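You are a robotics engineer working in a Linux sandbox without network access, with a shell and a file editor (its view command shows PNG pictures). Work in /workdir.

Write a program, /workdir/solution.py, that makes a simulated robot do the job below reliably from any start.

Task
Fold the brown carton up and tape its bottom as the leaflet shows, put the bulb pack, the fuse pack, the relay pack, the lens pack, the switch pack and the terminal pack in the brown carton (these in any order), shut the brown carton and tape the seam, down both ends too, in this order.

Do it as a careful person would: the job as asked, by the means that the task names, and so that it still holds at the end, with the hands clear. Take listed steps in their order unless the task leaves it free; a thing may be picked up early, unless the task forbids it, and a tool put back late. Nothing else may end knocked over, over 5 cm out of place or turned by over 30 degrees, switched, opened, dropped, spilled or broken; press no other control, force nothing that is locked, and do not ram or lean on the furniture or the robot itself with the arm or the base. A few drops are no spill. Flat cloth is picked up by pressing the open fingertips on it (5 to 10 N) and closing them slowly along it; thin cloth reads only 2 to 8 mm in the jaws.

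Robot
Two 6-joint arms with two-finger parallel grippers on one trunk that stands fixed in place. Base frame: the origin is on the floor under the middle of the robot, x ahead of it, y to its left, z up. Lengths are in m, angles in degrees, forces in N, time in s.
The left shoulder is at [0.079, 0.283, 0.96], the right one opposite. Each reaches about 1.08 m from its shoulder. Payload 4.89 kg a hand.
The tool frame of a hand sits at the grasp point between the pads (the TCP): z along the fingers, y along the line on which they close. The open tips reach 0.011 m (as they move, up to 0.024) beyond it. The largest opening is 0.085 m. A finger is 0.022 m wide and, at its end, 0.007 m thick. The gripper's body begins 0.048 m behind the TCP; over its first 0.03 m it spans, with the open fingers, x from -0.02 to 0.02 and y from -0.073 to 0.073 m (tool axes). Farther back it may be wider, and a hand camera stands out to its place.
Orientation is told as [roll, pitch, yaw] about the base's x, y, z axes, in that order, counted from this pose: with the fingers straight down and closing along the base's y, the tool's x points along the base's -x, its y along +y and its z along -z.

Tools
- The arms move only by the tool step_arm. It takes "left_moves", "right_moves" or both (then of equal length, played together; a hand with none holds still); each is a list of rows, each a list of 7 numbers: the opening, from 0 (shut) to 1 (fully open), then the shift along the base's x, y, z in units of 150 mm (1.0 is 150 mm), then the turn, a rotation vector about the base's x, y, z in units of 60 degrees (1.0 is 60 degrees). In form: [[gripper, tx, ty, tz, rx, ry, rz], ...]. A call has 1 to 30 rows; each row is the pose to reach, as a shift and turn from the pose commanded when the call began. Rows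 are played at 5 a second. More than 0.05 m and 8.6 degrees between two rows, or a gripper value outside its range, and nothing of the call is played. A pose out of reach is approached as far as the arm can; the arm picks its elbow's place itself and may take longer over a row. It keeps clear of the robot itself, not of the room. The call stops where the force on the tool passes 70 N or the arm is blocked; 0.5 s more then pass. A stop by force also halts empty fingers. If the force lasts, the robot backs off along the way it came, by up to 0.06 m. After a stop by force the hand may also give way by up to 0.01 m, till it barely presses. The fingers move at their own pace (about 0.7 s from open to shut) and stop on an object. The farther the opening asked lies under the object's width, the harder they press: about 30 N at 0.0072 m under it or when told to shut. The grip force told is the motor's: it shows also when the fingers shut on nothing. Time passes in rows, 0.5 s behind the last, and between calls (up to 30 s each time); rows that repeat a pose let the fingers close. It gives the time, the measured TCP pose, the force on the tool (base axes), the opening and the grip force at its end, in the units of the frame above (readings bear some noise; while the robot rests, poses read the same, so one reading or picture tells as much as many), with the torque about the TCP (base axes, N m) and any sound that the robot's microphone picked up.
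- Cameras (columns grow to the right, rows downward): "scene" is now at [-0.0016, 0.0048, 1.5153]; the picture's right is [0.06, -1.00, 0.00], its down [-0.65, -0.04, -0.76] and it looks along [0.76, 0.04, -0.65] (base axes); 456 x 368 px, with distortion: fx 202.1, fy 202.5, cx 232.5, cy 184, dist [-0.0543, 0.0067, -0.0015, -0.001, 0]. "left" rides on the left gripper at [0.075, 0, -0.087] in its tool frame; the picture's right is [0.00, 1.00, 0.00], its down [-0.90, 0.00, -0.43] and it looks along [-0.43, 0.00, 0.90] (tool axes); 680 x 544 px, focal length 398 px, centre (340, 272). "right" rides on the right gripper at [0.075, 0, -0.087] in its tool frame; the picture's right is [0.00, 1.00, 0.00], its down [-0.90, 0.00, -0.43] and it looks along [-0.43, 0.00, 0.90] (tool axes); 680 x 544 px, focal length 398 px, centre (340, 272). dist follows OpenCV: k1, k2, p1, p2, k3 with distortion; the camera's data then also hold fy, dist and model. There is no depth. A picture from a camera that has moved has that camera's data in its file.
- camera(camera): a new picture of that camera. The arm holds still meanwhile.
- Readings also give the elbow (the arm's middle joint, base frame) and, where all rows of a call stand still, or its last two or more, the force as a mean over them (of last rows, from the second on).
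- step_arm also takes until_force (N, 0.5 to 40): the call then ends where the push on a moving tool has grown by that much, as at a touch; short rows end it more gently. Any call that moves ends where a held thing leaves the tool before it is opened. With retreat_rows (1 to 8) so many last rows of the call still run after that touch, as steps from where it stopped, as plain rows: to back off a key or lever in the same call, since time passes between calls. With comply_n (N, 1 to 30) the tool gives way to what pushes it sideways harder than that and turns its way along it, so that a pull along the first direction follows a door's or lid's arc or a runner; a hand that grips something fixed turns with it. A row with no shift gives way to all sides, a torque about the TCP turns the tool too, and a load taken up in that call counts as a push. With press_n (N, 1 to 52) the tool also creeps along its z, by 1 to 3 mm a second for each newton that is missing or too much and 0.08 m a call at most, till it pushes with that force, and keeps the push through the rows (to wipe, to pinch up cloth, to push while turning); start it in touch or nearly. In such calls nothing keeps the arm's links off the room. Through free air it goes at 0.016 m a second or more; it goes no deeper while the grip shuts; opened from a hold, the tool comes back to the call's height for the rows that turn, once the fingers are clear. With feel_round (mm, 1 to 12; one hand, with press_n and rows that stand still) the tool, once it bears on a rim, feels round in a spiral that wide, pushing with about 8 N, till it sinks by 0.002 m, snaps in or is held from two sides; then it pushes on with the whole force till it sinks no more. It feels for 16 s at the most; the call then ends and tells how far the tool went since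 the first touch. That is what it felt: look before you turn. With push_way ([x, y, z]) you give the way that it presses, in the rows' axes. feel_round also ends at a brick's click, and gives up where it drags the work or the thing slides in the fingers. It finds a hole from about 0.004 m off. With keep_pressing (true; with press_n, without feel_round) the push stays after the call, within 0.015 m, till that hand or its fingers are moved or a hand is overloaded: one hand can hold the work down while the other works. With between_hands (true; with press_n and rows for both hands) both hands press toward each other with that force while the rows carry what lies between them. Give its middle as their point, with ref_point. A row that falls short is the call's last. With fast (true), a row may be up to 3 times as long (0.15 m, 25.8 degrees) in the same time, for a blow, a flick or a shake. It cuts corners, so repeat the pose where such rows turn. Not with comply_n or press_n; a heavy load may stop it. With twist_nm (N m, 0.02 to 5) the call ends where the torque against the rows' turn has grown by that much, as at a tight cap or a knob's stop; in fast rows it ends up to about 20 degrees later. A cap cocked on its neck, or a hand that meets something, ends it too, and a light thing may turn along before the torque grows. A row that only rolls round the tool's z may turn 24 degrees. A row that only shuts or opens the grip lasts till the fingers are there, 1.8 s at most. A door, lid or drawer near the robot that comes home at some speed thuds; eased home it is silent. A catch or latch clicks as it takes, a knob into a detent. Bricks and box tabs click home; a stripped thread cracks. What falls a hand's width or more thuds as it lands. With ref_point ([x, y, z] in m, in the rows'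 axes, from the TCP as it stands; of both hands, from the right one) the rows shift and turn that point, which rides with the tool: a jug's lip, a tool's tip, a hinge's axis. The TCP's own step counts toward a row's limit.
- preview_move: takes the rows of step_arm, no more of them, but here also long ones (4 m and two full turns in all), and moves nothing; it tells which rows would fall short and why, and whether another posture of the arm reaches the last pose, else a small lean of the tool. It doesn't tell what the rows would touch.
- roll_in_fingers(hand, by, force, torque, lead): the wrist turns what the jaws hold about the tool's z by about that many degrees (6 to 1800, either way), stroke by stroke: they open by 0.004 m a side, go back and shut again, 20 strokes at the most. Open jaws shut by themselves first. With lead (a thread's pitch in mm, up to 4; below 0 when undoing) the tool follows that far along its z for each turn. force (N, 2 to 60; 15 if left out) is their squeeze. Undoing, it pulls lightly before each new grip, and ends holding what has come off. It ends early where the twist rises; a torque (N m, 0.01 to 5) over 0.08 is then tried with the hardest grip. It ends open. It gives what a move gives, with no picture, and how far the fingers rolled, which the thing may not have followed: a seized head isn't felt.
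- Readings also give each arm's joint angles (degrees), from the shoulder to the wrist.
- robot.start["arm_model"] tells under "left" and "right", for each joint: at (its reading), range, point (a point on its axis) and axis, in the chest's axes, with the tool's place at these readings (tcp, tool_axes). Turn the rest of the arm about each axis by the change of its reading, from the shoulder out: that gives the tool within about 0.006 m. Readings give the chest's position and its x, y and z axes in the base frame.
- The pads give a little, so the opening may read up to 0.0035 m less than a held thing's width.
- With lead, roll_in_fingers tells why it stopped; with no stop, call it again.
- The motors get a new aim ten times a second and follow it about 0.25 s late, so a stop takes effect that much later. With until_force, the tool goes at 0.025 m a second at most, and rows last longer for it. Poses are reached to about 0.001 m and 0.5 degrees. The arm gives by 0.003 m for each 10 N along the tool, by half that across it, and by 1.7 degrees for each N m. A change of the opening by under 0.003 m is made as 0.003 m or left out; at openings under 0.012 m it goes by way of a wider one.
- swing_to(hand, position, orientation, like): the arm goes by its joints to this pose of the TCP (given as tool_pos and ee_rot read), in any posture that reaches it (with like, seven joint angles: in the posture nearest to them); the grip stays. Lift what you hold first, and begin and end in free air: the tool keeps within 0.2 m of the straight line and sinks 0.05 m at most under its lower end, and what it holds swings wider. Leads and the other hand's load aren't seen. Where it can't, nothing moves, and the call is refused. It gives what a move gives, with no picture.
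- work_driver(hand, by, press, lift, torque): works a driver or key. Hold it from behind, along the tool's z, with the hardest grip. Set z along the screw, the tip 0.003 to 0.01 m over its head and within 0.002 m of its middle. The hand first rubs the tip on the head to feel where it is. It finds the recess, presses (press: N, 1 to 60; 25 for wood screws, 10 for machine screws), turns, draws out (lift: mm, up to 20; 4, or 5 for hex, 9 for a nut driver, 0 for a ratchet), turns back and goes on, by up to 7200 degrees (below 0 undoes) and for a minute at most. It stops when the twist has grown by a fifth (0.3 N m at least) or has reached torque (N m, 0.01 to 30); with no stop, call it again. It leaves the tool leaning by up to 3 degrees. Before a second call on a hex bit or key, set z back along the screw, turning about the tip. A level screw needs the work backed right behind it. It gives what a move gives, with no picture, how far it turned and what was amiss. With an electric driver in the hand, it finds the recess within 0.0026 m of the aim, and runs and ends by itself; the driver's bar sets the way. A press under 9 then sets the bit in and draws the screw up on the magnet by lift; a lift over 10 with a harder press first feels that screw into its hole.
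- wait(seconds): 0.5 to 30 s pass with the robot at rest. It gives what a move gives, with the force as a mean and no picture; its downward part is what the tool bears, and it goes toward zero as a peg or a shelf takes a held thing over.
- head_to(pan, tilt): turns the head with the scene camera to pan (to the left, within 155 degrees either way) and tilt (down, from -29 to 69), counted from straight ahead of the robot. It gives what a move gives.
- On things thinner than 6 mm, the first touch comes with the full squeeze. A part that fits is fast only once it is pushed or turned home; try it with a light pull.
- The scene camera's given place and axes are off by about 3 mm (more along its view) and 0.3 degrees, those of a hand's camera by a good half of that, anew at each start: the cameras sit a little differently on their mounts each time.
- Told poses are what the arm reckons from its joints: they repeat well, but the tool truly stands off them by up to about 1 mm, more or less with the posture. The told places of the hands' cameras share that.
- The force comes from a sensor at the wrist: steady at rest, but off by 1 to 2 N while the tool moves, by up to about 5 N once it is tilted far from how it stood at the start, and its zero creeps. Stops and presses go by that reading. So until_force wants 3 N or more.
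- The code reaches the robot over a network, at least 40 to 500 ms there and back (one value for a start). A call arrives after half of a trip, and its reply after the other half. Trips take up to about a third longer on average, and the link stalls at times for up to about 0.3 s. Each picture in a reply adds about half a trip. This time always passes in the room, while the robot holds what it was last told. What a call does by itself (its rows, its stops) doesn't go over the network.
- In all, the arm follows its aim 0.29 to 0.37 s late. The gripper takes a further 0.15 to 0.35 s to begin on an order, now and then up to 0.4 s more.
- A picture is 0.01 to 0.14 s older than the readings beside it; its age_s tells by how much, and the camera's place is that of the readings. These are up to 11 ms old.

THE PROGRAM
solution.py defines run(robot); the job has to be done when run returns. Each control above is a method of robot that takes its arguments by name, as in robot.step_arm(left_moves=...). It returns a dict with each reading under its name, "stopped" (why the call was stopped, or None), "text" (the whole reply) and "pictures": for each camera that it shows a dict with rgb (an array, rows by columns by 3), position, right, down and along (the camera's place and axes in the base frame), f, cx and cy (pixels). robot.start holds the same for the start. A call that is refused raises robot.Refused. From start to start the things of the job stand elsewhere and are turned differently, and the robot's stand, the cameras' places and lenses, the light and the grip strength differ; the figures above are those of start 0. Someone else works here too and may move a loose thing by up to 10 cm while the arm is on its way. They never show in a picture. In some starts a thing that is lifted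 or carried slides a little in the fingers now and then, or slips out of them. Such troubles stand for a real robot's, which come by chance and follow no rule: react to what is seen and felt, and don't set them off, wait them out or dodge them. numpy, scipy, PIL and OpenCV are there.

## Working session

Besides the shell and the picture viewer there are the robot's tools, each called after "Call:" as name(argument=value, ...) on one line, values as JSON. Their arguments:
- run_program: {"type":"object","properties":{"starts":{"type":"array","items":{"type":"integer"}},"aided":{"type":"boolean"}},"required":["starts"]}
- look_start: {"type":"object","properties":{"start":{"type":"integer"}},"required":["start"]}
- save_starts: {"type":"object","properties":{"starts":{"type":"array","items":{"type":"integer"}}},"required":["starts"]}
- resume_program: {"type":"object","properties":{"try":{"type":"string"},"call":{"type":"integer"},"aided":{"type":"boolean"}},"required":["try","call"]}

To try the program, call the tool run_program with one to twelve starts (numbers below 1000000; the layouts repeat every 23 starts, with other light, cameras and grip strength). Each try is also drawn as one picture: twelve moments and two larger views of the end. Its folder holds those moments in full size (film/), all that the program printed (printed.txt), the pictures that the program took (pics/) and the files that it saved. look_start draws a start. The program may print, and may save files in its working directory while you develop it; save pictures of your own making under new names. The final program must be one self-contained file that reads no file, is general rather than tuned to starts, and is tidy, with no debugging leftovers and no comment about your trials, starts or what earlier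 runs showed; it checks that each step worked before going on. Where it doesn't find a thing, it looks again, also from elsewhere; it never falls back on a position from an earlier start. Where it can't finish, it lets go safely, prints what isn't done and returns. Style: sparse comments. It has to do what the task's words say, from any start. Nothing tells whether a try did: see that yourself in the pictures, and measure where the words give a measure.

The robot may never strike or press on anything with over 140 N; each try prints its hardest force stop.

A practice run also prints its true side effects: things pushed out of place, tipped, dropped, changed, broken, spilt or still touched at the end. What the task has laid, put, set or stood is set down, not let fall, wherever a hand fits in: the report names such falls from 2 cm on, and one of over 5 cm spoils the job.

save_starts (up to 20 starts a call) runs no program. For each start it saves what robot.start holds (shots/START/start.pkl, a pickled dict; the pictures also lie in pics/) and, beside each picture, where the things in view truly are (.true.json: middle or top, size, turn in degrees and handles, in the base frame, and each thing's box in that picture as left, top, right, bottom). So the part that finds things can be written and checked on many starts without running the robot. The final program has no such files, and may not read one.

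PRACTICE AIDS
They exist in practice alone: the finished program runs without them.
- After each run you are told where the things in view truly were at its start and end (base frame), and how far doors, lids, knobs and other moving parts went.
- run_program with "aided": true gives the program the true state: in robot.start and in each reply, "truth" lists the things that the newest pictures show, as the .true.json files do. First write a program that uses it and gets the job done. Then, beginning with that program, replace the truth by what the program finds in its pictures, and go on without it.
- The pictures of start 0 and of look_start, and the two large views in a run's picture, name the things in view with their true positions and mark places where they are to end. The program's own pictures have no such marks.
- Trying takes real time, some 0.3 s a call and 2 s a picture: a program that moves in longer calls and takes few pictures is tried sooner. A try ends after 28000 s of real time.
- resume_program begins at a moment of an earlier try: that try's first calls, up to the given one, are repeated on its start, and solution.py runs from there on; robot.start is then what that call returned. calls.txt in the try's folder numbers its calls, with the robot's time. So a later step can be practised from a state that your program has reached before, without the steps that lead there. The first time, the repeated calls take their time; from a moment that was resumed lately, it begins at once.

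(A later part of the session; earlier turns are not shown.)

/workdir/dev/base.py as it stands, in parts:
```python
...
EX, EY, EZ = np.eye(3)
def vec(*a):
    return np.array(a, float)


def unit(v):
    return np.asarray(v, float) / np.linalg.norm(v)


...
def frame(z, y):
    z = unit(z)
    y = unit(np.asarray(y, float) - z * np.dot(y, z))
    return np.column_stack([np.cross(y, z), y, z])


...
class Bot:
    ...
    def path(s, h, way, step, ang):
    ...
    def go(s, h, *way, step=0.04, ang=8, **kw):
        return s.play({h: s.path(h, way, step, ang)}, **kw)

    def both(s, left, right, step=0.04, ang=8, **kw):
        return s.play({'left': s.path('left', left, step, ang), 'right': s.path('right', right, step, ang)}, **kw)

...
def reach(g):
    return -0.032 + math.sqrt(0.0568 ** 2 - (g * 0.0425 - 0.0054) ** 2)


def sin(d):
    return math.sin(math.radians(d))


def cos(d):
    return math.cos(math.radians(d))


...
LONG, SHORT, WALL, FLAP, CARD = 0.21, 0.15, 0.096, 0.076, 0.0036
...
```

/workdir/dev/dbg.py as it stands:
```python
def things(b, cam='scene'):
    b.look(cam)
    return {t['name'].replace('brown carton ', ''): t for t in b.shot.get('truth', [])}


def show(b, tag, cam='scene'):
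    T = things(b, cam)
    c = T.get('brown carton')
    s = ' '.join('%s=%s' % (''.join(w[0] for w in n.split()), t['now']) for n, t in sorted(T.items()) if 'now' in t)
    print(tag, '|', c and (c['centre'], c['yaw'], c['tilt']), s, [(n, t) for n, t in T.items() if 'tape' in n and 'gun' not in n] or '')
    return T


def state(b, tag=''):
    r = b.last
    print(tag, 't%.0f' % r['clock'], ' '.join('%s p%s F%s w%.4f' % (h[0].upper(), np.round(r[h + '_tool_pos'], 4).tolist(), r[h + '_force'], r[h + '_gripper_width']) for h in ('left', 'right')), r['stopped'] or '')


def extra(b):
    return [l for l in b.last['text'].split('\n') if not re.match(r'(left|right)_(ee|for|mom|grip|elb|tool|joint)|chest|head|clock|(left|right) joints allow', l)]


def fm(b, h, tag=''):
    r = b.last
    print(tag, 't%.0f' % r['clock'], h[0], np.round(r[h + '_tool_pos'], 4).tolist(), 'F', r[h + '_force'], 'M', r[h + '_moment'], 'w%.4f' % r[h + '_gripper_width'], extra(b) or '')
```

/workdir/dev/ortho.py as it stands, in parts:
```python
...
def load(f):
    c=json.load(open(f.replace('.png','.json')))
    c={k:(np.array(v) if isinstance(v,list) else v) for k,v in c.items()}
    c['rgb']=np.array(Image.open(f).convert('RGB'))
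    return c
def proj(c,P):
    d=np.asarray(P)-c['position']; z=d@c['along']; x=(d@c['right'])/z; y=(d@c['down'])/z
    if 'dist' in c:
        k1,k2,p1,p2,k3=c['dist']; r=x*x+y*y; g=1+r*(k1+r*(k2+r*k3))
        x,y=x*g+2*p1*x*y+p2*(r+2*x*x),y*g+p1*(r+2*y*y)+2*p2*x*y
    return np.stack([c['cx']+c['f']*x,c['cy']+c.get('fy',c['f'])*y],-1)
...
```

View /workdir/pics/m.png

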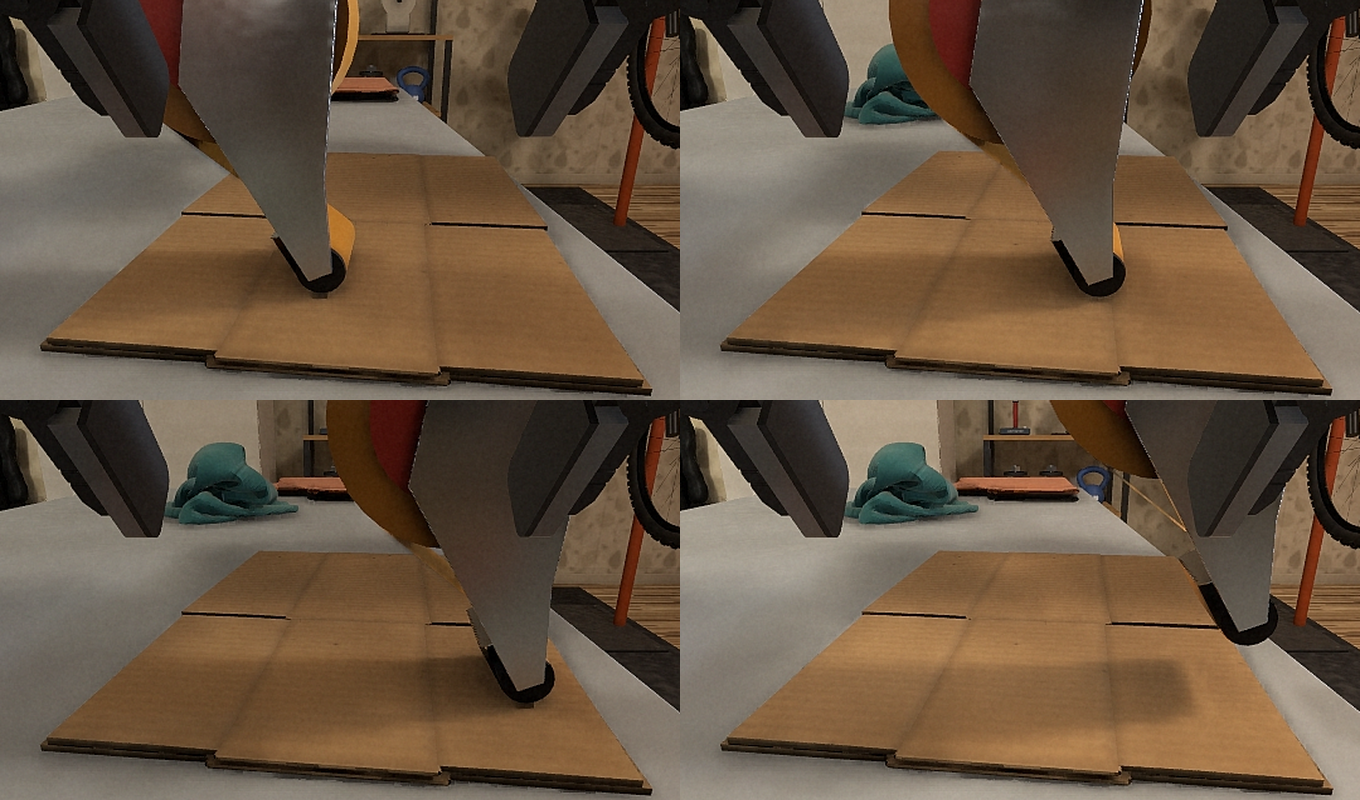

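```bash
cd /workdir; python3 - <<'E'
import glob,sys
sys.path.insert(0,'dev')
from ortho import *
from PIL import Image
fs=sorted(glob.glob('runs/015_start0/pics/*left.png'))
M=Image.new('RGB',(1440,900))
As=[-0.01,-0.01,-0.01,0,0.02,0.04,0.06,0.09,0.1]
for i,(f,A) in enumerate(zip(fs,As)):
    c=load(f); u,v=proj(c,np.array([0.847-A*0.993,-0.04+A*0.122,0.738]))
    im=Image.open(f).crop((int(u-48),int(v-25),int(u+48),int(v+35))).rotate(180).resize((480,300),Image.BICUBIC)
    M.paste(im,((i%3)*480,(i//3)*300))
M.save('pics/m.png')
E
```

```text
(no output)
```

View /workdir/pics/m.png

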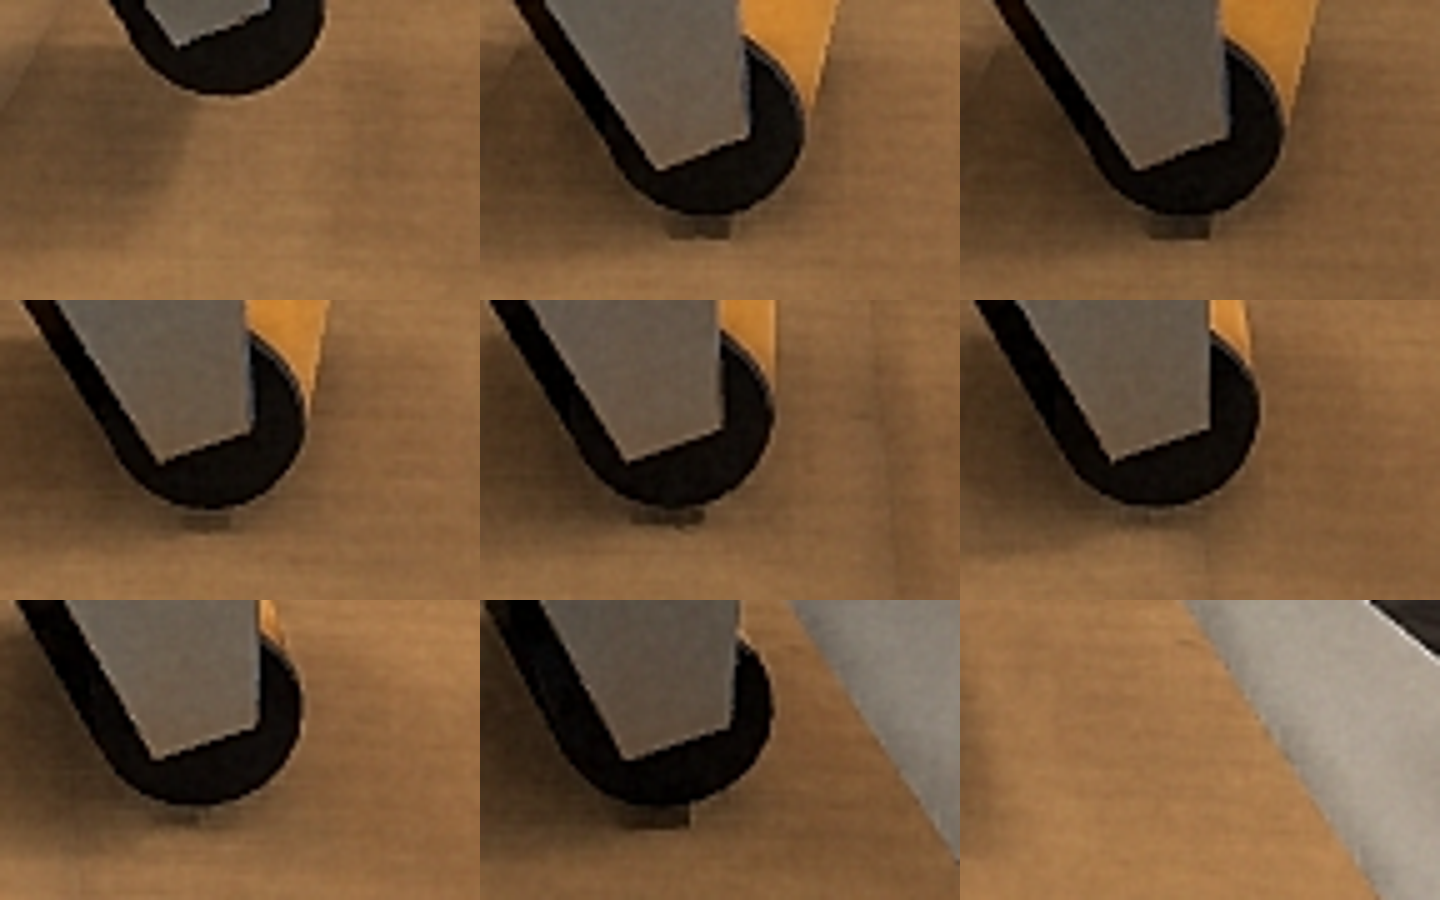

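```bash
cd /workdir/dev; cat > open1.py <<'E'

def flat(T):
    c = vec(*T['brown carton']['centre']); c[2] = 0.72
    y = math.radians(T['brown carton']['yaw'])
    u = -vec(math.cos(y), math.sin(y), 0)
    return c, u, np.cross(EZ, u)


def hinges(T):
    return {''.join(w[0] for w in n.split()): t for n, t in T.items() if 'now' in t}
E
cat > e14.py <<'E'

def run(robot):
    b = Bot(robot)
    T = {t['name']: t for t in robot.start['truth']}
    c, u, a = flat(T)
    P = lambda U, A, Z: c + u * U + a * A + EZ * Z
    tau, gl, gr = 20, 0.85, 0.3
    RL = frame(-EZ * cos(tau) - u * sin(tau), -a)
    def left_at(th, pre):
        n = u * sin(th) + EZ * cos(th)
        corner = P(0.105, 0, CARD) + 0.009 * (-u * cos(th) + EZ * sin(th)) + n * (CARD + max(0, 0.022 * sin(th - tau)) - pre)
        return corner - 0.011 * (u * cos(tau) - EZ * sin(tau)) - RL[:, 2] * reach(gl)
    def RRf(deg):
        z = -EZ * sin(deg) - a * cos(deg)
        return frame(z, np.cross(z, -u))
    def tcpR(tip, R): return tip - R[:, 2] * reach(gr) - R[:, 1] * np.sign(-R[2, 1]) * gr * 0.0425
    RR = RRf(35); U = -0.08
    b.both([(left_at(2, -0.12), RL, gl), (left_at(2, -0.01), RL, gl)], [(tcpR(P(U, 0.15, 0.1), RR), RR, gr), (tcpR(P(U, 0.133, 0.0065), RR), RR, gr)])
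    b.go('left', (left_at(2, 0.008),), step=0.004); state(b, 'press')
    b.go('right', *[(tcpR(P(U, A, Z), RR),) for A, Z in ((0.120, 0.0065), (0.116, 0.011), (0.105, 0.012), (0.098, 0.016), (0.098, 0.026))], step=0.003); state(b, 'scoop')
    def right_at(th, pitch):
        R = RRf(pitch)
        crease = P(U + SHORT * (1 - cos(th)), 0.048, CARD * 1.5 + SHORT * sin(th))
        return crease - R[:, 2] * (0.076 - 0.028 + reach(0)), R
    b.go('right', (*right_at(9, 22), 0.15), step=0.004, ang=3); state(b, 'pre')
    b.go('right', (None, None, 0), (None,), (None,)); state(b, 'pinch')
    ths = (12, 16, 20, 25, 30, 35, 40, 45, 50, 55, 60, 65, 70, 75, 80, 85, 90)
    b.both([(left_at(th, max(0.001, 0.008 - th * 0.00015)),) for th in ths], [right_at(th + 1, max(0, 22 - (th - 8) * 0.4)) for th in ths], step=0.02); state(b, 'arc')
    show(b, 'arc', 'right')
    ths = (80, 70, 60, 50, 40, 35)
    b.both([(left_at(th, 0),) for th in ths], [right_at(th, 0) for th in ths], step=0.02); state(b, 'back')
    b.go('left', (b.cmd['left'][0] + u * 0.02 + EZ * 0.03,), (b.cmd['left'][0] + u * 0.15 + EZ * 0.25,)); state(b, 'left off')
    show(b, 'left off', 'right')
    p0, R0 = b.cmd['right']
    goal = vec(0.78, -0.16, 0.72 + 0.248 - 0.028 + reach(0))
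    R1 = frame(-EZ, -EX)
    b.go('right', (p0 + EZ * 0.08, RRf(10)), (goal + EZ * 0.03 - EX * 0.03, RRf(60)), (goal + EZ * 0.02, R1), step=0.02, ang=5); fm(b, 'right', 'hang')
    show(b, 'hang', 'right')
    b.go('right', (goal,), step=0.005); fm(b, 'right', 'stand')
    b.go('right', (None, None, 0.3), (None,), (None,), (goal + EZ * 0.1,))
    T = show(b, 'stand', 'right')
    for n, t in hinges(T).items(): print(n, t)
E
python3 - <<'E'
exec(open('base.py').read())
a=-EX;u=EY
for deg in (0,35,90):
    z = -EZ * sin(deg) - a * cos(deg); print(frame(z, np.cross(z, -u)).round(2))
E
./mk open1.py e14.py
```

```text
[[ 0.  0.  1.]
 [-1.  0.  0.]
 [ 0. -1.  0.]]
[[ 0.   -0.57  0.82]
 [-1.    0.    0.  ]
 [-0.   -0.82 -0.57]]
[[ 0. -1.  0.]
 [-1.  0.  0.]
 [-0. -0. -1.]]
```

Call:
run_program(starts=[0], aided=true)

```text
start 0: the program ran to its end; ended at 35 s after 16 calls; force stops 0; side effects: none; picture: runs/016_start0/film.png
truly, at the start (base frame, m): brown carton middle [0.843, -0.094, 0.722], turned -97.0 degrees; bulb pack middle [0.807, 0.234, 0.742], turned -99.0 degrees; brown carton inside top [0.802, -0.089, 0.798], turned -97.0 degrees; fuse pack middle [0.79, 0.15, 0.742], turned -104.0 degrees; relay pack middle [0.885, 0.219, 0.742], turned -100.0 degrees; lens pack middle [0.869, 0.135, 0.742], turned -97.0 degrees; switch pack middle [0.964, 0.204, 0.742], turned -103.0 degrees; terminal pack middle [0.947, 0.12, 0.742], turned -101.0 degrees; brown carton back bottom flap middle [0.74, -0.232, 0.731], turned to 0.0 degrees (shut 90.0, open 0.0); brown carton right bottom flap middle [0.74, -0.263, 0.724], turned to -0.0 degrees (shut 90.0, open 0.0); brown carton front bottom flap middle [0.758, -0.083, 0.722], turned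 to 0.0 degrees (shut 90.0, open 0.0); brown carton left bottom flap middle [0.765, -0.054, 0.728], turned to 0.0 degrees (shut 90.0, open 0.0); brown carton back wall middle [0.826, -0.242, 0.731], turned to 178.0 degrees (shut 90.0, open 0.0); green packing tray middle [0.877, 0.177, 0.726], turned -101.0 degrees; brown carton left wall middle [0.847, -0.064, 0.728], turned to 2.0 degrees (shut 90.0, open 0.0); brown carton back top flap middle [0.911, -0.253, 0.731], turned to 0.0 degrees (shut 90.0, open 0.0)
truly, at the end (base frame, m): brown carton middle [0.72, -0.095, 0.844], turned -90.0 degrees; bulb pack middle [0.807, 0.234, 0.742], turned -99.0 degrees; brown carton inside top [0.797, -0.095, 0.886], turned -90.0 degrees; fuse pack middle [0.79, 0.15, 0.742], turned -104.0 degrees; relay pack middle [0.885, 0.219, 0.742], turned -100.0 degrees; lens pack middle [0.869, 0.135, 0.742], turned -97.0 degrees; switch pack middle [0.964, 0.204, 0.742], turned -103.0 degrees; terminal pack middle [0.947, 0.12, 0.742], turned -101.0 degrees; brown carton back bottom flap middle [0.802, -0.224, 0.93], turned to -3.9 degrees (shut 90.0, open 0.0); brown carton front bottom flap middle [0.721, -0.095, 0.93], turned to 0.5 degrees (shut 90.0, open 0.0); brown carton right bottom flap middle [0.758, -0.265, 0.926], turned to -0.0 degrees (shut 90.0, open 0.0); brown carton left bottom flap middle [0.762, -0.054, 0.926], turned to 0.7 degrees (shut 90.0, open 0.0); brown carton back wall middle [0.8, -0.224, 0.844], turned to 149.5 degrees (shut 90.0, open 0.0); brown carton right wall middle [0.758, -0.266, 0.844], turned to 30.5 degrees (shut 90.0, open 0.0); brown carton left wall middle [0.762, -0.053, 0.844], turned to 30.5 degrees (shut 90.0, open 0.0); green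 packing tray middle [0.877, 0.177, 0.726], turned -101.0 degrees
truly, parts that move: brown carton back bottom flap turns from 90 (shut) to 0 (open) degrees: 0 at the start, -19.5 to 0 on the way, -3.9 at the end; brown carton right bottom flap turns from 90 (shut) to 0 (open) degrees: -0 at the start, -0 to -0 on the way, -0 at the end; brown carton front bottom flap turns from 90 (shut) to 0 (open) degrees: 0 at the start, 0 to 0.5 on the way, 0.5 at the end; brown carton left bottom flap turns from 90 (shut) to 0 (open) degrees: 0 at the start, 0 to 0.7 on the way, 0.7 at the end; brown carton back wall turns from 90 (shut) to 0 (open) degrees: 178 at the start, 91.9 to 178 on the way, 149.5 at the end; brown carton left wall turns from 90 (shut) to 0 (open) degrees: 2 at the start, 2 to 88.1 on the way, 30.5 at the end; brown carton back top flap turns from 90 (shut) to 0 (open) degrees: 0 at the start, 0 to 0.1 on the way, 0.1 at the end; brown carton left top flap turns from 90 (shut) to 0 (open) degrees: 0 at the start, 0 to 0 on the way, 0 at the end
he tool; the commanded pose is now the measured one
arc t20 L p[0.859, 0.0297, 0.7531] F[2.5, 4.3, 2.9] w0.0723 R p[0.7316, -0.0093, 0.8758] F[-4.2, -7.1, -2.8] w0.0035 
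arc | ([0.85, -0.095, 0.722], -98.0, 0) bbf=-0.3 bw=91.9 fbf=0.0 ftf=1.3 lbf=0.0 ltf=0.0 lw=88.1 
back t23 L p[0.8548, 0.0031, 0.7551] F[0.4, 0.3, -0.2] w0.0723 R p[0.7173, -0.1321, 0.8113] F[-1.1, -1.8, -3.8] w0.0035 
left off t25 L p[0.8738, 0.1519, 1.0051] F[0.2, -0.1, -0.9] w0.0723 R p[0.7174, -0.132, 0.8115] F[-0.7, -2.5, -3.6] w0.0035 
left off | ([0.853, -0.1, 0.722], -98.0, 1) bbf=-1.0 btf=0.0 bw=145.4 fbf=0.5 lbf=0.7 lw=34.6 rbf=-0.0 rw=34.6 
hang t30 r [0.7801, -0.1605, 0.9846] F [0.5, 0.1, 0.1] M [0.12, 0.01, -0.01] w0.0035 
hang | ([0.713, -0.102, 0.843], -90.0, 82) bbf=-7.6 btf=0.0 bw=151.5 fbf=0.5 lbf=0.7 lw=28.5 rbf=-0.0 rw=28.5 
stand t32 r [0.7809, -0.1606, 0.9744] F [0.6, -1.0, 19.2] M [0.16, 0.11, -0.03] w0.0035 
stand | ([0.72, -0.095, 0.844], -90.0, 90) bbf=-3.9 bw=149.5 fbf=0.5 lbf=0.7 lw=30.5 rbf=-0.0 rw=30.5 
bbf {'name': 'brown carton back bottom flap', 'centre': [0.802, -0.224, 0.93], 'handles': [[0.804, -0.258, 0.96]], 'moves': 'turns', 'axis': [0.0, -1.0, 0.0], 'pivot': [0.8, -0.224, 0.892], 'now': -3.9, 'shut_open': [90.0, 0.0]}
fbf {'name': 'brown carton front bottom flap', 'centre': [0.721, -0.095, 0.93], 'handles': [[0.721, -0.061, 0.96]], 'moves': 'turns', 'axis': [0.0, 1.0, 0.0], 'pivot': [0.72, -0.095, 0.892], 'now': 0.5, 'shut_open': [90.0, 0.0]}
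rbf {'name': 'brown carton right bottom flap', 'centre': [0.758, -0.265, 0.926], 'handles': [[0.746, -0.245, 0.956]], 'moves': 'turns', 'axis': [-0.5, 0.86, 0.0], 'pivot': [0.758, -0.265, 0.888], 'now': -0.0, 'shut_open': [90.0, 0.0]}
lbf {'name': 'brown carton left bottom flap', 'centre': [0.762, -0.054, 0.926], 'handles': [[0.774, -0.075, 0.956]], 'moves': 'turns', 'axis': [0.5, -0.86, 0.0], 'pivot': [0.762, -0.053, 0.888], 'now': 0.7, 'shut_open': [90.0, 0.0]}
bw {'name': 'brown carton back wall', 'centre': [0.8, -0.224, 0.844], 'moves': 'turns', 'axis': [0.0, 0.0, 1.0], 'pivot': [0.798, -0.329, 0.844], 'now': 149.5, 'shut_open': [90.0, 0.0]}
rw {'name': 'brown carton right wall', 'centre': [0.758, -0.266, 0.844], 'moves': 'turns', 'axis': [0.0, 0.0, 1.0], 'pivot': [0.722, -0.2, 0.844], 'now': 30.5, 'shut_open': [90.0, 0.0]}
lw {'name': 'brown carton left wall', 'centre': [0.762, -0.053, 0.844], 'moves': 'turns', 'axis': [0.0, 0.0, 1.0], 'pivot': [0.799, -0.119, 0.844], 'now': 30.5, 'shut_open': [90.0, 0.0]}
```

```bash
cd /workdir; d=$(ls -d runs/* | tail -1); cut -c1-220 $d/printed.txt | head -20; tail -3 $d/calls.txt
```

```text
press t6 L p[0.8549, -0.0036, 0.7448] F[-0.1, 0.4, 11.9] w0.0739 R p[0.6883, -0.1565, 0.7508] F[-1.2, -1.0, -3.8] w0.0259 
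scoop t10 L p[0.8561, -0.0035, 0.7457] F[0.7, 1.0, 12.8] w0.0739 R p[0.7227, -0.1601, 0.7704] F[-2.6, 0.7, -5.9] w0.0262 
pre t12 L p[0.8564, -0.0033, 0.746] F[1.5, 1.7, 12.9] w0.0742 R p[0.7185, -0.1577, 0.7754] F[-2.5, -2.4, -5.0] w0.0125 
pinch t14 L p[0.8559, -0.0032, 0.7455] F[0.7, 2.3, 12.2] w0.0739 R p[0.7181, -0.158, 0.7754] F[-1.8, -3.5, -4.0] w0.0038 
LEFT TOOL stopped in row 12 (left hand): the held thing left the tool; the commanded pose is now the measured one
arc t20 L p[0.859, 0.0297, 0.7531] F[2.5, 4.3, 2.9] w0.0723 R p[0.7316, -0.0093, 0.8758] F[-4.2, -7.1, -2.8] w0.0035 
arc | ([0.85, -0.095, 0.722], -98.0, 0) bbf=-0.3 bw=91.9 fbf=0.0 ftf=1.3 lbf=0.0 ltf=0.0 lw=88.1 
back t23 L p[0.8548, 0.0031, 0.7551] F[0.4, 0.3, -0.2] w0.0723 R p[0.7173, -0.1321, 0.8113] F[-1.1, -1.8, -3.8] w0.0035 
left off t25 L p[0.8738, 0.1519, 1.0051] F[0.2, -0.1, -0.9] w0.0723 R p[0.7174, -0.132, 0.8115] F[-0.7, -2.5, -3.6] w0.0035 
left off | ([0.853, -0.1, 0.722], -98.0, 1) bbf=-1.0 btf=0.0 bw=145.4 fbf=0.5 lbf=0.7 lw=34.6 rbf=-0.0 rw=34.6 
hang t30 r [0.7801, -0.1605, 0.9846] F [0.5, 0.1, 0.1] M [0.12, 0.01, -0.01] w0.0035 
hang | ([0.713, -0.102, 0.843], -90.0, 82) bbf=-7.6 btf=0.0 bw=151.5 fbf=0.5 lbf=0.7 lw=28.5 rbf=-0.0 rw=28.5 
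stand t32 r [0.7809, -0.1606, 0.9744] F [0.6, -1.0, 19.2] M [0.16, 0.11, -0.03] w0.0035 
stand | ([0.72, -0.095, 0.844], -90.0, 90) bbf=-3.9 bw=149.5 fbf=0.5 lbf=0.7 lw=30.5 rbf=-0.0 rw=30.5 
bbf {'name': 'brown carton back bottom flap', 'centre': [0.802, -0.224, 0.93], 'handles': [[0.804, -0.258, 0.96]], 'moves': 'turns', 'axis': [0.0, -1.0, 0.0], 'pivot': [0.8, -0.224, 0.892], 'now': -3.9, 'shut_open': [90.
fbf {'name': 'brown carton front bottom flap', 'centre': [0.721, -0.095, 0.93], 'handles': [[0.721, -0.061, 0.96]], 'moves': 'turns', 'axis': [0.0, 1.0, 0.0], 'pivot': [0.72, -0.095, 0.892], 'now': 0.5, 'shut_open': [90.
rbf {'name': 'brown carton right bottom flap', 'centre': [0.758, -0.265, 0.926], 'handles': [[0.746, -0.245, 0.956]], 'moves': 'turns', 'axis': [-0.5, 0.86, 0.0], 'pivot': [0.758, -0.265, 0.888], 'now': -0.0, 'shut_open'
lbf {'name': 'brown carton left bottom flap', 'centre': [0.762, -0.054, 0.926], 'handles': [[0.774, -0.075, 0.956]], 'moves': 'turns', 'axis': [0.5, -0.86, 0.0], 'pivot': [0.762, -0.053, 0.888], 'now': 0.7, 'shut_open': 
bw {'name': 'brown carton back wall', 'centre': [0.8, -0.224, 0.844], 'moves': 'turns', 'axis': [0.0, 0.0, 1.0], 'pivot': [0.798, -0.329, 0.844], 'now': 149.5, 'shut_open': [90.0, 0.0]}
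rw {'name': 'brown carton right wall', 'centre': [0.758, -0.266, 0.844], 'moves': 'turns', 'axis': [0.0, 0.0, 1.0], 'pivot': [0.722, -0.2, 0.844], 'now': 30.5, 'shut_open': [90.0, 0.0]}
14 32.1 s step_arm
15 35.1 s step_arm
16 35.2 s camera
```

```bash
cd /workdir/dev; cat >> open1.py <<'E'


def short_grips(M, e, th, z, back=0.0, sl=0.05, sr=0.10):
    f = np.cross(e, EZ)
    d = -e * cos(th) + f * sin(th); n = e * sin(th) + f * cos(th)
    R = frame(-EZ, n)
    o = vec(M[0], M[1], z + back)
    return (o + e * 0.105 + d * (sl - 0.075) + n * CARD / 2, R), (o - e * 0.105 + d * (sr - 0.075) - n * CARD / 2, R)
E
cat > e15.py <<'E'

def run(robot):
    b = Bot(robot)
    H = hinges(things(b, 'right'))
    M = (vec(*H['lw']['centre']) + vec(*H['rw']['centre'])) / 2
    e = unit(vec(*H['lbf']['pivot']) - vec(*H['rbf']['pivot']))
    e = EY
    th = H['lw']['now']
    z = 0.964 - 0.034 + reach(0)
    L, R = short_grips(M, e, th, z, 0.08)
    b.both([(*L, 0.3)], [(*R, 0.3)])
    show(b, 'above', 'left'); show(b, 'above', 'right')
    L, R = short_grips(M, e, th, z)
    b.both([L], [R], step=0.015); state(b, 'in')
    b.both([(None, None, 0)] * 3, [(None, None, 0)] * 3); state(b, 'pinch')
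    show(b, 'pinch', 'left')
    def to(th0, th1, lift=0.01):
        G = [short_grips(M, e, t, z + lift) for t in np.linspace(th0, th1, int(abs(th1 - th0) / 6) + 2)]
        b.both([g[0] for g in G], [g[1] for g in G], step=0.02)
        print('at', th1, b.last['left_force'], b.last['left_moment'], b.last['right_force'], b.last['right_moment'], extra(b))
    for t in (60, 90, 110, 130, 150, 130, 110, 90):
        to(th, t); th = t
        if t in (90, 110, 130, 150): show(b, 'at', 'left')
    to(90, 90, 0)
    b.both([(None, None, 0.6)] * 4, [(None, None, 0.6)] * 4); state(b, 'open')
    show(b, 'open', 'left')
    b.both([(b.cmd['left'][0] + EZ * 0.1,)], [(b.cmd['right'][0] + EZ * 0.1,)])
    show(b, 'free', 'left')
    robot.wait(seconds=20)
    show(b, 'later', 'left')
E
./mk open1.py e15.py
```

```text
(no output)
```

Call:
resume_program(try="016_start0", call=16, aided=true)

```text
start 0: the program ran to its end; ended at 87 s after 29 calls; force stops 0; side effects: none; picture: runs/017_start0/film.png
truly, at the start (base frame, m): brown carton middle [0.843, -0.094, 0.722], turned -97.0 degrees; bulb pack middle [0.807, 0.234, 0.742], turned -99.0 degrees; brown carton inside top [0.802, -0.089, 0.798], turned -97.0 degrees; fuse pack middle [0.79, 0.15, 0.742], turned -104.0 degrees; relay pack middle [0.885, 0.219, 0.742], turned -100.0 degrees; lens pack middle [0.869, 0.135, 0.742], turned -97.0 degrees; switch pack middle [0.964, 0.204, 0.742], turned -103.0 degrees; terminal pack middle [0.947, 0.12, 0.742], turned -101.0 degrees; brown carton back bottom flap middle [0.74, -0.232, 0.731], turned to 0.0 degrees (shut 90.0, open 0.0); brown carton right bottom flap middle [0.74, -0.263, 0.724], turned to -0.0 degrees (shut 90.0, open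 0.0); brown carton front bottom flap middle [0.758, -0.083, 0.722], turned to 0.0 degrees (shut 90.0, open 0.0); brown carton left bottom flap middle [0.765, -0.054, 0.728], turned to 0.0 degrees (shut 90.0, open 0.0); brown carton back wall middle [0.826, -0.242, 0.731], turned to 178.0 degrees (shut 90.0, open 0.0); green packing tray middle [0.877, 0.177, 0.726], turned -101.0 degrees; brown carton left wall middle [0.847, -0.064, 0.728], turned to 2.0 degrees (shut 90.0, open 0.0); brown carton back top flap middle [0.911, -0.253, 0.731], turned to 0.0 degrees (shut 90.0, open 0.0)
truly, at the end (base frame, m): brown carton middle [0.683, -0.159, 0.844], turned -90.0 degrees; bulb pack middle [0.807, 0.234, 0.742], turned -99.0 degrees; brown carton inside top [0.76, -0.159, 0.886], turned -90.0 degrees; fuse pack middle [0.79, 0.15, 0.742], turned -104.0 degrees; relay pack middle [0.885, 0.219, 0.742], turned -100.0 degrees; lens pack middle [0.869, 0.135, 0.742], turned -97.0 degrees; switch pack middle [0.964, 0.204, 0.742], turned -103.0 degrees; terminal pack middle [0.947, 0.12, 0.742], turned -101.0 degrees; brown carton left bottom flap middle [0.76, -0.053, 0.926], turned to 0.2 degrees (shut 90.0, open 0.0); brown carton right bottom flap middle [0.76, -0.266, 0.926], turned to -0.0 degrees (shut 90.0, open 0.0); brown carton front bottom flap middle [0.683, -0.159, 0.93], turned to 0.1 degrees (shut 90.0, open 0.0); brown carton back bottom flap middle [0.84, -0.159, 0.93], turned to -3.9 degrees (shut 90.0, open 0.0); brown carton left wall middle [0.76, -0.052, 0.844], turned to 90.0 degrees (shut 90.0, open 0.0); brown carton right wall middle [0.76, -0.266, 0.844], turned to 90.0 degrees (shut 90.0, open 0.0); brown carton back wall middle [0.837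, -0.159, 0.844], turned to 90.0 degrees (shut 90.0, open 0.0); brown carton left top flap middle [0.76, -0.052, 0.762], turned to -0.5 degrees (shut 90.0, open 0.0)
truly, parts that move: brown carton back bottom flap turns from 90 (shut) to 0 (open) degrees: 0 at the start, -19.5 to 0 on the way, -3.9 at the end; brown carton right bottom flap turns from 90 (shut) to 0 (open) degrees: -0 at the start, -0.2 to 1.3 on the way, -0 at the end; brown carton front bottom flap turns from 90 (shut) to 0 (open) degrees: 0 at the start, 0 to 0.5 on the way, 0.1 at the end; brown carton left bottom flap turns from 90 (shut) to 0 (open) degrees: 0 at the start, -0.1 to 3.7 on the way, 0.2 at the end; brown carton back wall turns from 90 (shut) to 0 (open) degrees: 178 at the start, 45 to 178 on the way, 90 at the end; brown carton left wall turns from 90 (shut) to 0 (open) degrees: 2 at the start, 2 to 135 on the way, 90 at the end; brown carton back top flap turns from 90 (shut) to 0 (open) degrees: 0 at the start, 0 to 0.1 on the way, 0.1 at the end; brown carton left top flap turns from 90 (shut) to 0 (open) degrees: 0 at the start, -0.5 to 0 on the way, -0.5 at the end
 lw=30.5 rbf=-0.0 rtf=-0.0 rw=30.5 
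above | ([0.72, -0.095, 0.844], -90.0, 90) bbf=-3.9 bw=149.5 fbf=0.5 lbf=0.7 lw=30.5 rbf=-0.0 rtf=-0.0 rw=30.5 
in t42 L p[0.7489, -0.0317, 0.9542] F[0.1, -0.3, 0.4] w0.0253 R p[0.7714, -0.2865, 0.9542] F[0.2, -0.2, 0.3] w0.0259 
pinch t44 L p[0.749, -0.0311, 0.9537] F[0.5, 2.4, -0.1] w0.0035 R p[0.7712, -0.287, 0.9542] F[0.2, -2.9, 0.1] w0.0035 
pinch | ([0.72, -0.095, 0.844], -90.0, 90) bbf=-3.9 bw=148.8 fbf=0.1 lbf=0.3 ltf=-0.5 lw=31.2 rbf=0.4 rtf=-0.0 
at 60 [-0.5, 2.1, -1.1] [0.23, 0.03, -0.03] [0.1, -2.4, -0.1] [-0.15, -0.03, 0.02] []
at 90 [-0.6, 1.4, -0.5] [-0.01, 0.06, -0.07] [1.0, -1.1, -0.1] [-0.03, 0.01, -0.09] []
at | ([0.683, -0.159, 0.854], -90.0, 90) bbf=-3.9 bw=89.9 fbf=0.1 lbf=0.3 lw=90.1 rbf=0.2 rtf=-0.0 rw=90.1 
at 110 [-0.9, 0.4, -1.2] [0.0, -0.03, -0.1] [1.0, -0.5, -0.2] [-0.01, 0.03, -0.1] []
at | ([0.687, -0.185, 0.854], -90.0, 90) bbf=-3.9 bw=69.9 fbf=0.1 lbf=0.0 ltf=-0.5 lw=110.1 rbf=-0.1 rw=110.1 
at 130 [-1.4, -0.7, -0.5] [-0.14, -0.08, -0.11] [1.0, 1.0, -0.8] [0.05, 0.07, -0.07] []
at | ([0.701, -0.208, 0.854], -90.0, 90) bbf=-3.9 bw=49.8 fbf=0.1 lbf=-0.1 ltf=-0.5 lw=130.2 rbf=-0.0 rw=130.2 
at 150 [-11.3, 4.6, -1.0] [0.5, 0.33, -0.83] [10.5, -4.7, -0.4] [-0.43, -0.44, -0.81] []
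at | ([0.706, -0.214, 0.854], -90.0, 89) bbf=-3.9 bw=45.0 fbf=0.1 lbf=3.7 ltf=-0.5 lw=135.0 rbf=1.3 rw=135.0 
at 130 [-0.6, 0.5, -0.6] [-0.08, 0.16, -0.04] [0.4, -0.9, -1.0] [0.13, -0.19, -0.04] []
at | ([0.701, -0.208, 0.854], -90.0, 90) bbf=-3.9 bw=50.0 fbf=0.1 lbf=0.6 ltf=-0.5 lw=130.0 rbf=-0.2 rw=130.0 
at 110 [-0.1, -0.2, -1.0] [0.11, 0.01, -0.02] [0.2, -0.1, -0.7] [-0.05, -0.01, -0.02] []
at | ([0.687, -0.185, 0.854], -90.0, 90) bbf=-3.9 bw=70.1 fbf=0.1 lbf=0.2 ltf=-0.5 lw=109.9 rbf=0.2 rw=109.9 
at 90 [-0.5, 0.0, -0.2] [0.09, -0.05, 0.06] [0.1, -0.3, -1.0] [-0.09, 0.01, -0.04] []
at | ([0.683, -0.16, 0.854], -90.0, 90) bbf=-3.9 bw=89.7 fbf=0.1 lbf=0.1 ltf=-0.5 lw=90.3 rbf=0.2 rw=90.3 
at 90 [0.2, -0.5, -0.1] [0.12, 0.05, 0.04] [0.4, 0.0, -0.1] [-0.01, 0.03, -0.08] []
open t64 L p[0.735, -0.0527, 0.9539] F[0.2, -0.3, 0.5] w0.0512 R p[0.785, -0.2665, 0.9547] F[0.1, -0.1, 0.0] w0.0512 
open | ([0.683, -0.159, 0.844], -90.0, 90) bbf=-3.9 bw=90.0 fbf=0.1 lbf=0.2 ltf=-0.5 lw=90.0 rbf=-0.0 rw=90.0 
free | ([0.683, -0.159, 0.844], -90.0, 90) bbf=-3.9 bw=90.0 fbf=0.1 lbf=0.2 ltf=-0.5 lw=90.0 rbf=-0.0 rw=90.0 
later | ([0.683, -0.159, 0.844], -90.0, 90) bbf=-3.9 bw=90.0 fbf=0.1 lbf=0.2 ltf=-0.5 lw=90.0 rbf=-0.0 rw=90.0
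```

```bash
cd /workdir; d=$(ls -d runs/* | tail -1); cut -c1-220 $d/printed.txt | head -12; tail -3 $d/calls.txt
```

```text
above | ([0.72, -0.095, 0.844], -90.0, 90) bbf=-3.9 bw=149.5 fbf=0.5 lbf=0.7 lw=30.5 rbf=-0.0 rtf=-0.0 rw=30.5 
above | ([0.72, -0.095, 0.844], -90.0, 90) bbf=-3.9 bw=149.5 fbf=0.5 lbf=0.7 lw=30.5 rbf=-0.0 rtf=-0.0 rw=30.5 
in t42 L p[0.7489, -0.0317, 0.9542] F[0.1, -0.3, 0.4] w0.0253 R p[0.7714, -0.2865, 0.9542] F[0.2, -0.2, 0.3] w0.0259 
pinch t44 L p[0.749, -0.0311, 0.9537] F[0.5, 2.4, -0.1] w0.0035 R p[0.7712, -0.287, 0.9542] F[0.2, -2.9, 0.1] w0.0035 
pinch | ([0.72, -0.095, 0.844], -90.0, 90) bbf=-3.9 bw=148.8 fbf=0.1 lbf=0.3 ltf=-0.5 lw=31.2 rbf=0.4 rtf=-0.0 
at 60 [-0.5, 2.1, -1.1] [0.23, 0.03, -0.03] [0.1, -2.4, -0.1] [-0.15, -0.03, 0.02] []
at 90 [-0.6, 1.4, -0.5] [-0.01, 0.06, -0.07] [1.0, -1.1, -0.1] [-0.03, 0.01, -0.09] []
at | ([0.683, -0.159, 0.854], -90.0, 90) bbf=-3.9 bw=89.9 fbf=0.1 lbf=0.3 lw=90.1 rbf=0.2 rtf=-0.0 rw=90.1 
at 110 [-0.9, 0.4, -1.2] [0.0, -0.03, -0.1] [1.0, -0.5, -0.2] [-0.01, 0.03, -0.1] []
at | ([0.687, -0.185, 0.854], -90.0, 90) bbf=-3.9 bw=69.9 fbf=0.1 lbf=0.0 ltf=-0.5 lw=110.1 rbf=-0.1 rw=110.1 
at 130 [-1.4, -0.7, -0.5] [-0.14, -0.08, -0.11] [1.0, 1.0, -0.8] [0.05, 0.07, -0.07] []
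at | ([0.701, -0.208, 0.854], -90.0, 90) bbf=-3.9 bw=49.8 fbf=0.1 lbf=-0.1 ltf=-0.5 lw=130.2 rbf=-0.0 rw=130.2 
43 65.8 s camera
44 86.5 s wait
45 86.6 s camera
```

```bash
cd /workdir/dev; cat >> open1.py <<'E'


def push(crease, out, alpha, rho, tau, g, gap=0.0):
    """Tool pose whose tips touch the outer face of a flap that leans in by alpha."""
    R = frame(-EZ * cos(tau) - out * sin(tau), np.cross(-EZ, out))
    along = EZ * cos(alpha) - out * sin(alpha)
    n = out * cos(alpha) + EZ * sin(alpha)
    tip = crease + along * rho + n * (CARD + gap + 0.011 * abs(R[:, 0] @ n))
    return tip - R[:, 2] * reach(g), R, g
E
cat > e16.py <<'E'

def run(robot):
    b = Bot(robot)
    M = vec(0.76, -0.159, 0.888)
    e, f = EY, EX
    g, tau = 0.4, 20
    def S(k, al, gap=0.0, rho=0.05): return push(M + k * e * 0.105, k * e, al, rho, tau, g, gap)
    print(S(1, 0)[1])
    def up(w, dz): return (w[0] + EZ * dz,) + tuple(w[1:])
    b.both([up(S(1, 0, 0.02), 0.1), S(1, 0, 0.02)], [up(S(-1, 0, 0.02), 0.1), S(-1, 0, 0.02)])
    def fold(a0, a1):
        als = np.linspace(a0, a1, int(abs(a1 - a0) / 8) + 2)
        b.both([S(1, al) for al in als], [S(-1, al) for al in als], step=0.02); state(b, 'to %d' % a1)
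        show(b, '   ', 'left')
    fold(0, 45); fold(45, 90); fold(90, 10)
    fold(10, 120); fold(120, 30)
    fold(30, 140); fold(140, 30)
    b.both([up(S(1, 30), 0.1)], [up(S(-1, 30), 0.1)])
    show(b, 'free', 'left')
    robot.wait(seconds=20)
    show(b, 'later', 'left')
E
./mk open1.py e16.py
```

```text
(no output)
```

Call:
resume_program(try="017_start0", call=43, aided=true)

```text
start 0: the program ran to its end; ended at 116 s after 19 calls; force stops 0; side effects: none; picture: runs/018_start0/film.png
truly, at the start (base frame, m): brown carton middle [0.843, -0.094, 0.722], turned -97.0 degrees; bulb pack middle [0.807, 0.234, 0.742], turned -99.0 degrees; brown carton inside top [0.802, -0.089, 0.798], turned -97.0 degrees; fuse pack middle [0.79, 0.15, 0.742], turned -104.0 degrees; relay pack middle [0.885, 0.219, 0.742], turned -100.0 degrees; lens pack middle [0.869, 0.135, 0.742], turned -97.0 degrees; switch pack middle [0.964, 0.204, 0.742], turned -103.0 degrees; terminal pack middle [0.947, 0.12, 0.742], turned -101.0 degrees; brown carton back bottom flap middle [0.74, -0.232, 0.731], turned to 0.0 degrees (shut 90.0, open 0.0); brown carton right bottom flap middle [0.74, -0.263, 0.724], turned to -0.0 degrees (shut 90.0, open 0.0); brown carton front bottom flap middle [0.758, -0.083, 0.722], turned to 0.0 degrees (shut 90.0, open 0.0); brown carton left bottom flap middle [0.765, -0.054, 0.728], turned to 0.0 degrees (shut 90.0, open 0.0); brown carton back wall middle [0.826, -0.242, 0.731], turned to 178.0 degrees (shut 90.0, open 0.0); green packing tray middle [0.877, 0.177, 0.726], turned -101.0 degrees; brown carton left wall middle [0.847, -0.064, 0.728], turned to 2.0 degrees (shut 90.0, open 0.0); brown carton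 back top flap middle [0.911, -0.253, 0.731], turned to 0.0 degrees (shut 90.0, open 0.0)
truly, at the end (base frame, m): brown carton middle [0.683, -0.157, 0.844], turned -90.0 degrees; bulb pack middle [0.807, 0.234, 0.742], turned -99.0 degrees; brown carton inside top [0.76, -0.157, 0.886], turned -90.0 degrees; fuse pack middle [0.79, 0.15, 0.742], turned -104.0 degrees; relay pack middle [0.885, 0.219, 0.742], turned -100.0 degrees; lens pack middle [0.869, 0.135, 0.742], turned -97.0 degrees; switch pack middle [0.964, 0.204, 0.742], turned -103.0 degrees; terminal pack middle [0.947, 0.12, 0.742], turned -101.0 degrees; brown carton left bottom flap middle [0.76, -0.087, 0.901], turned to 70.2 degrees (shut 90.0, open 0.0); brown carton right bottom flap middle [0.76, -0.228, 0.901], turned to 71.1 degrees (shut 90.0, open 0.0); brown carton front bottom flap middle [0.683, -0.157, 0.93], turned to 0.1 degrees (shut 90.0, open 0.0); brown carton back bottom flap middle [0.839, -0.158, 0.93], turned to -3.9 degrees (shut 90.0, open 0.0); brown carton right wall middle [0.76, -0.264, 0.844], turned to 89.6 degrees (shut 90.0, open 0.0); brown carton left wall middle [0.76, -0.051, 0.844], turned to 89.6 degrees (shut 90.0, open 0.0); brown carton back wall middle [0.837, -0.158, 0.844], turned to 90.4 degrees (shut 90.0, open 0.0); brown carton right top flap middle [0.76, -0.264, 0.762], turned to -0.0 degrees (shut 90.0, open 0.0)
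truly, parts that move: brown carton back bottom flap turns from 90 (shut) to 0 (open) degrees: 0 at the start, -3.9 to 0 on the way, -3.9 at the end; brown carton right bottom flap turns from 90 (shut) to 0 (open) degrees: -0 at the start, -0.2 to 134.9 on the way, 71.1 at the end; brown carton front bottom flap turns from 90 (shut) to 0 (open) degrees: 0 at the start, 0 to 0.5 on the way, 0.1 at the end; brown carton left bottom flap turns from 90 (shut) to 0 (open) degrees: 0 at the start, -0.1 to 133 on the way, 70.2 at the end; brown carton back wall turns from 90 (shut) to 0 (open) degrees: 178 at the start, 45 to 178 on the way, 90.4 at the end; brown carton left wall turns from 90 (shut) to 0 (open) degrees: 2 at the start, 2 to 135 on the way, 89.6 at the end; brown carton back top flap turns from 90 (shut) to 0 (open) degrees: 0 at the start, 0 to 0 on the way, 0 at the end; brown carton right wall turns from 90 (shut) to 0 (open) degrees: 30.5 at the start, 30.5 to 135 on the way, 89.6 at the end
[[ 0.          1.         -0.        ]
 [ 0.93969262  0.         -0.34202014]
 [-0.34202014  0.         -0.93969262]]
to 45 t72 L p[0.7601, -0.0739, 0.952] F[1.1, 4.6, 1.0] w0.0339 R p[0.7601, -0.2435, 0.952] F[-0.3, -4.3, 0.3] w0.0339 
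    | ([0.683, -0.157, 0.844], -90.0, 90) bbf=-3.9 bw=90.1 fbf=0.1 lbf=43.9 lw=89.9 rbf=41.9 rtf=-0.0 rw=89.9 
to 90 t74 L p[0.7603, -0.0948, 0.9206] F[0.0, 2.9, 3.7] w0.0346 R p[0.7601, -0.2226, 0.9203] F[-0.3, -3.1, 3.6] w0.0346 
    | ([0.683, -0.157, 0.844], -90.0, 90) bbf=-3.9 bw=90.1 fbf=0.1 lbf=82.9 lw=89.9 rbf=82.8 rtf=-0.0 rw=89.9 
to 10 t78 L p[0.7595, -0.0418, 0.9618] F[0.4, -0.3, -0.4] w0.0339 R p[0.7604, -0.2765, 0.9621] F[0.0, 0.2, -0.6] w0.0339 
    | ([0.683, -0.157, 0.844], -90.0, 90) bbf=-3.9 bw=90.1 fbf=0.1 lbf=41.8 ltf=-0.5 lw=89.9 rbf=41.8 rw=89.9 
to 120 t82 L p[0.7597, -0.0954, 0.8979] F[0.4, 0.9, 4.3] w0.0346 R p[0.7599, -0.2222, 0.8982] F[0.1, -0.5, 4.0] w0.0346 
    | ([0.683, -0.157, 0.844], -90.0, 90) bbf=-3.9 bw=90.2 fbf=0.1 lbf=112.7 lw=89.8 rbf=113.7 rtf=-0.0 rw=89.8 
to 30 t85 L p[0.7605, -0.061, 0.9589] F[0.6, 0.1, -0.6] w0.0339 R p[0.7594, -0.2562, 0.9587] F[0.2, 0.2, -0.7] w0.0339 
    | ([0.683, -0.157, 0.844], -90.0, 90) bbf=-3.9 bw=90.2 fbf=0.1 lbf=58.8 lw=89.8 rbf=59.4 rtf=-0.0 rw=89.8 
to 140 t89 L p[0.7592, -0.0891, 0.8821] F[-0.2, -0.4, 3.8] w0.0339 R p[0.7596, -0.2287, 0.8829] F[1.1, 1.5, 3.0] w0.0339 
    | ([0.683, -0.157, 0.844], -90.0, 90) bbf=-3.9 bw=90.2 fbf=0.1 lbf=133.0 lw=89.8 rbf=134.9 rtf=-0.0 rw=89.8 
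to 30 t93 L p[0.7597, -0.0612, 0.959] F[-0.2, 0.2, -0.6] w0.0339 R p[0.7594, -0.2559, 0.9592] F[0.4, 0.3, -0.9] w0.0339 
    | ([0.683, -0.157, 0.844], -90.0, 90) bbf=-3.9 bw=90.4 fbf=0.1 lbf=70.2 lw=89.6 rbf=71.1 rtf=-0.0 rw=89.6 
free | ([0.683, -0.157, 0.844], -90.0, 90) bbf=-3.9 bw=90.4 fbf=0.1 lbf=70.2 lw=89.6 rbf=71.1 rtf=-0.0 rw=89.6 
later | ([0.683, -0.157, 0.844], -90.0, 90) bbf=-3.9 bw=90.4 fbf=0.1 lbf=70.2 lw=89.6 rbf=71.1 rtf=-0.0 rw=89.6
```

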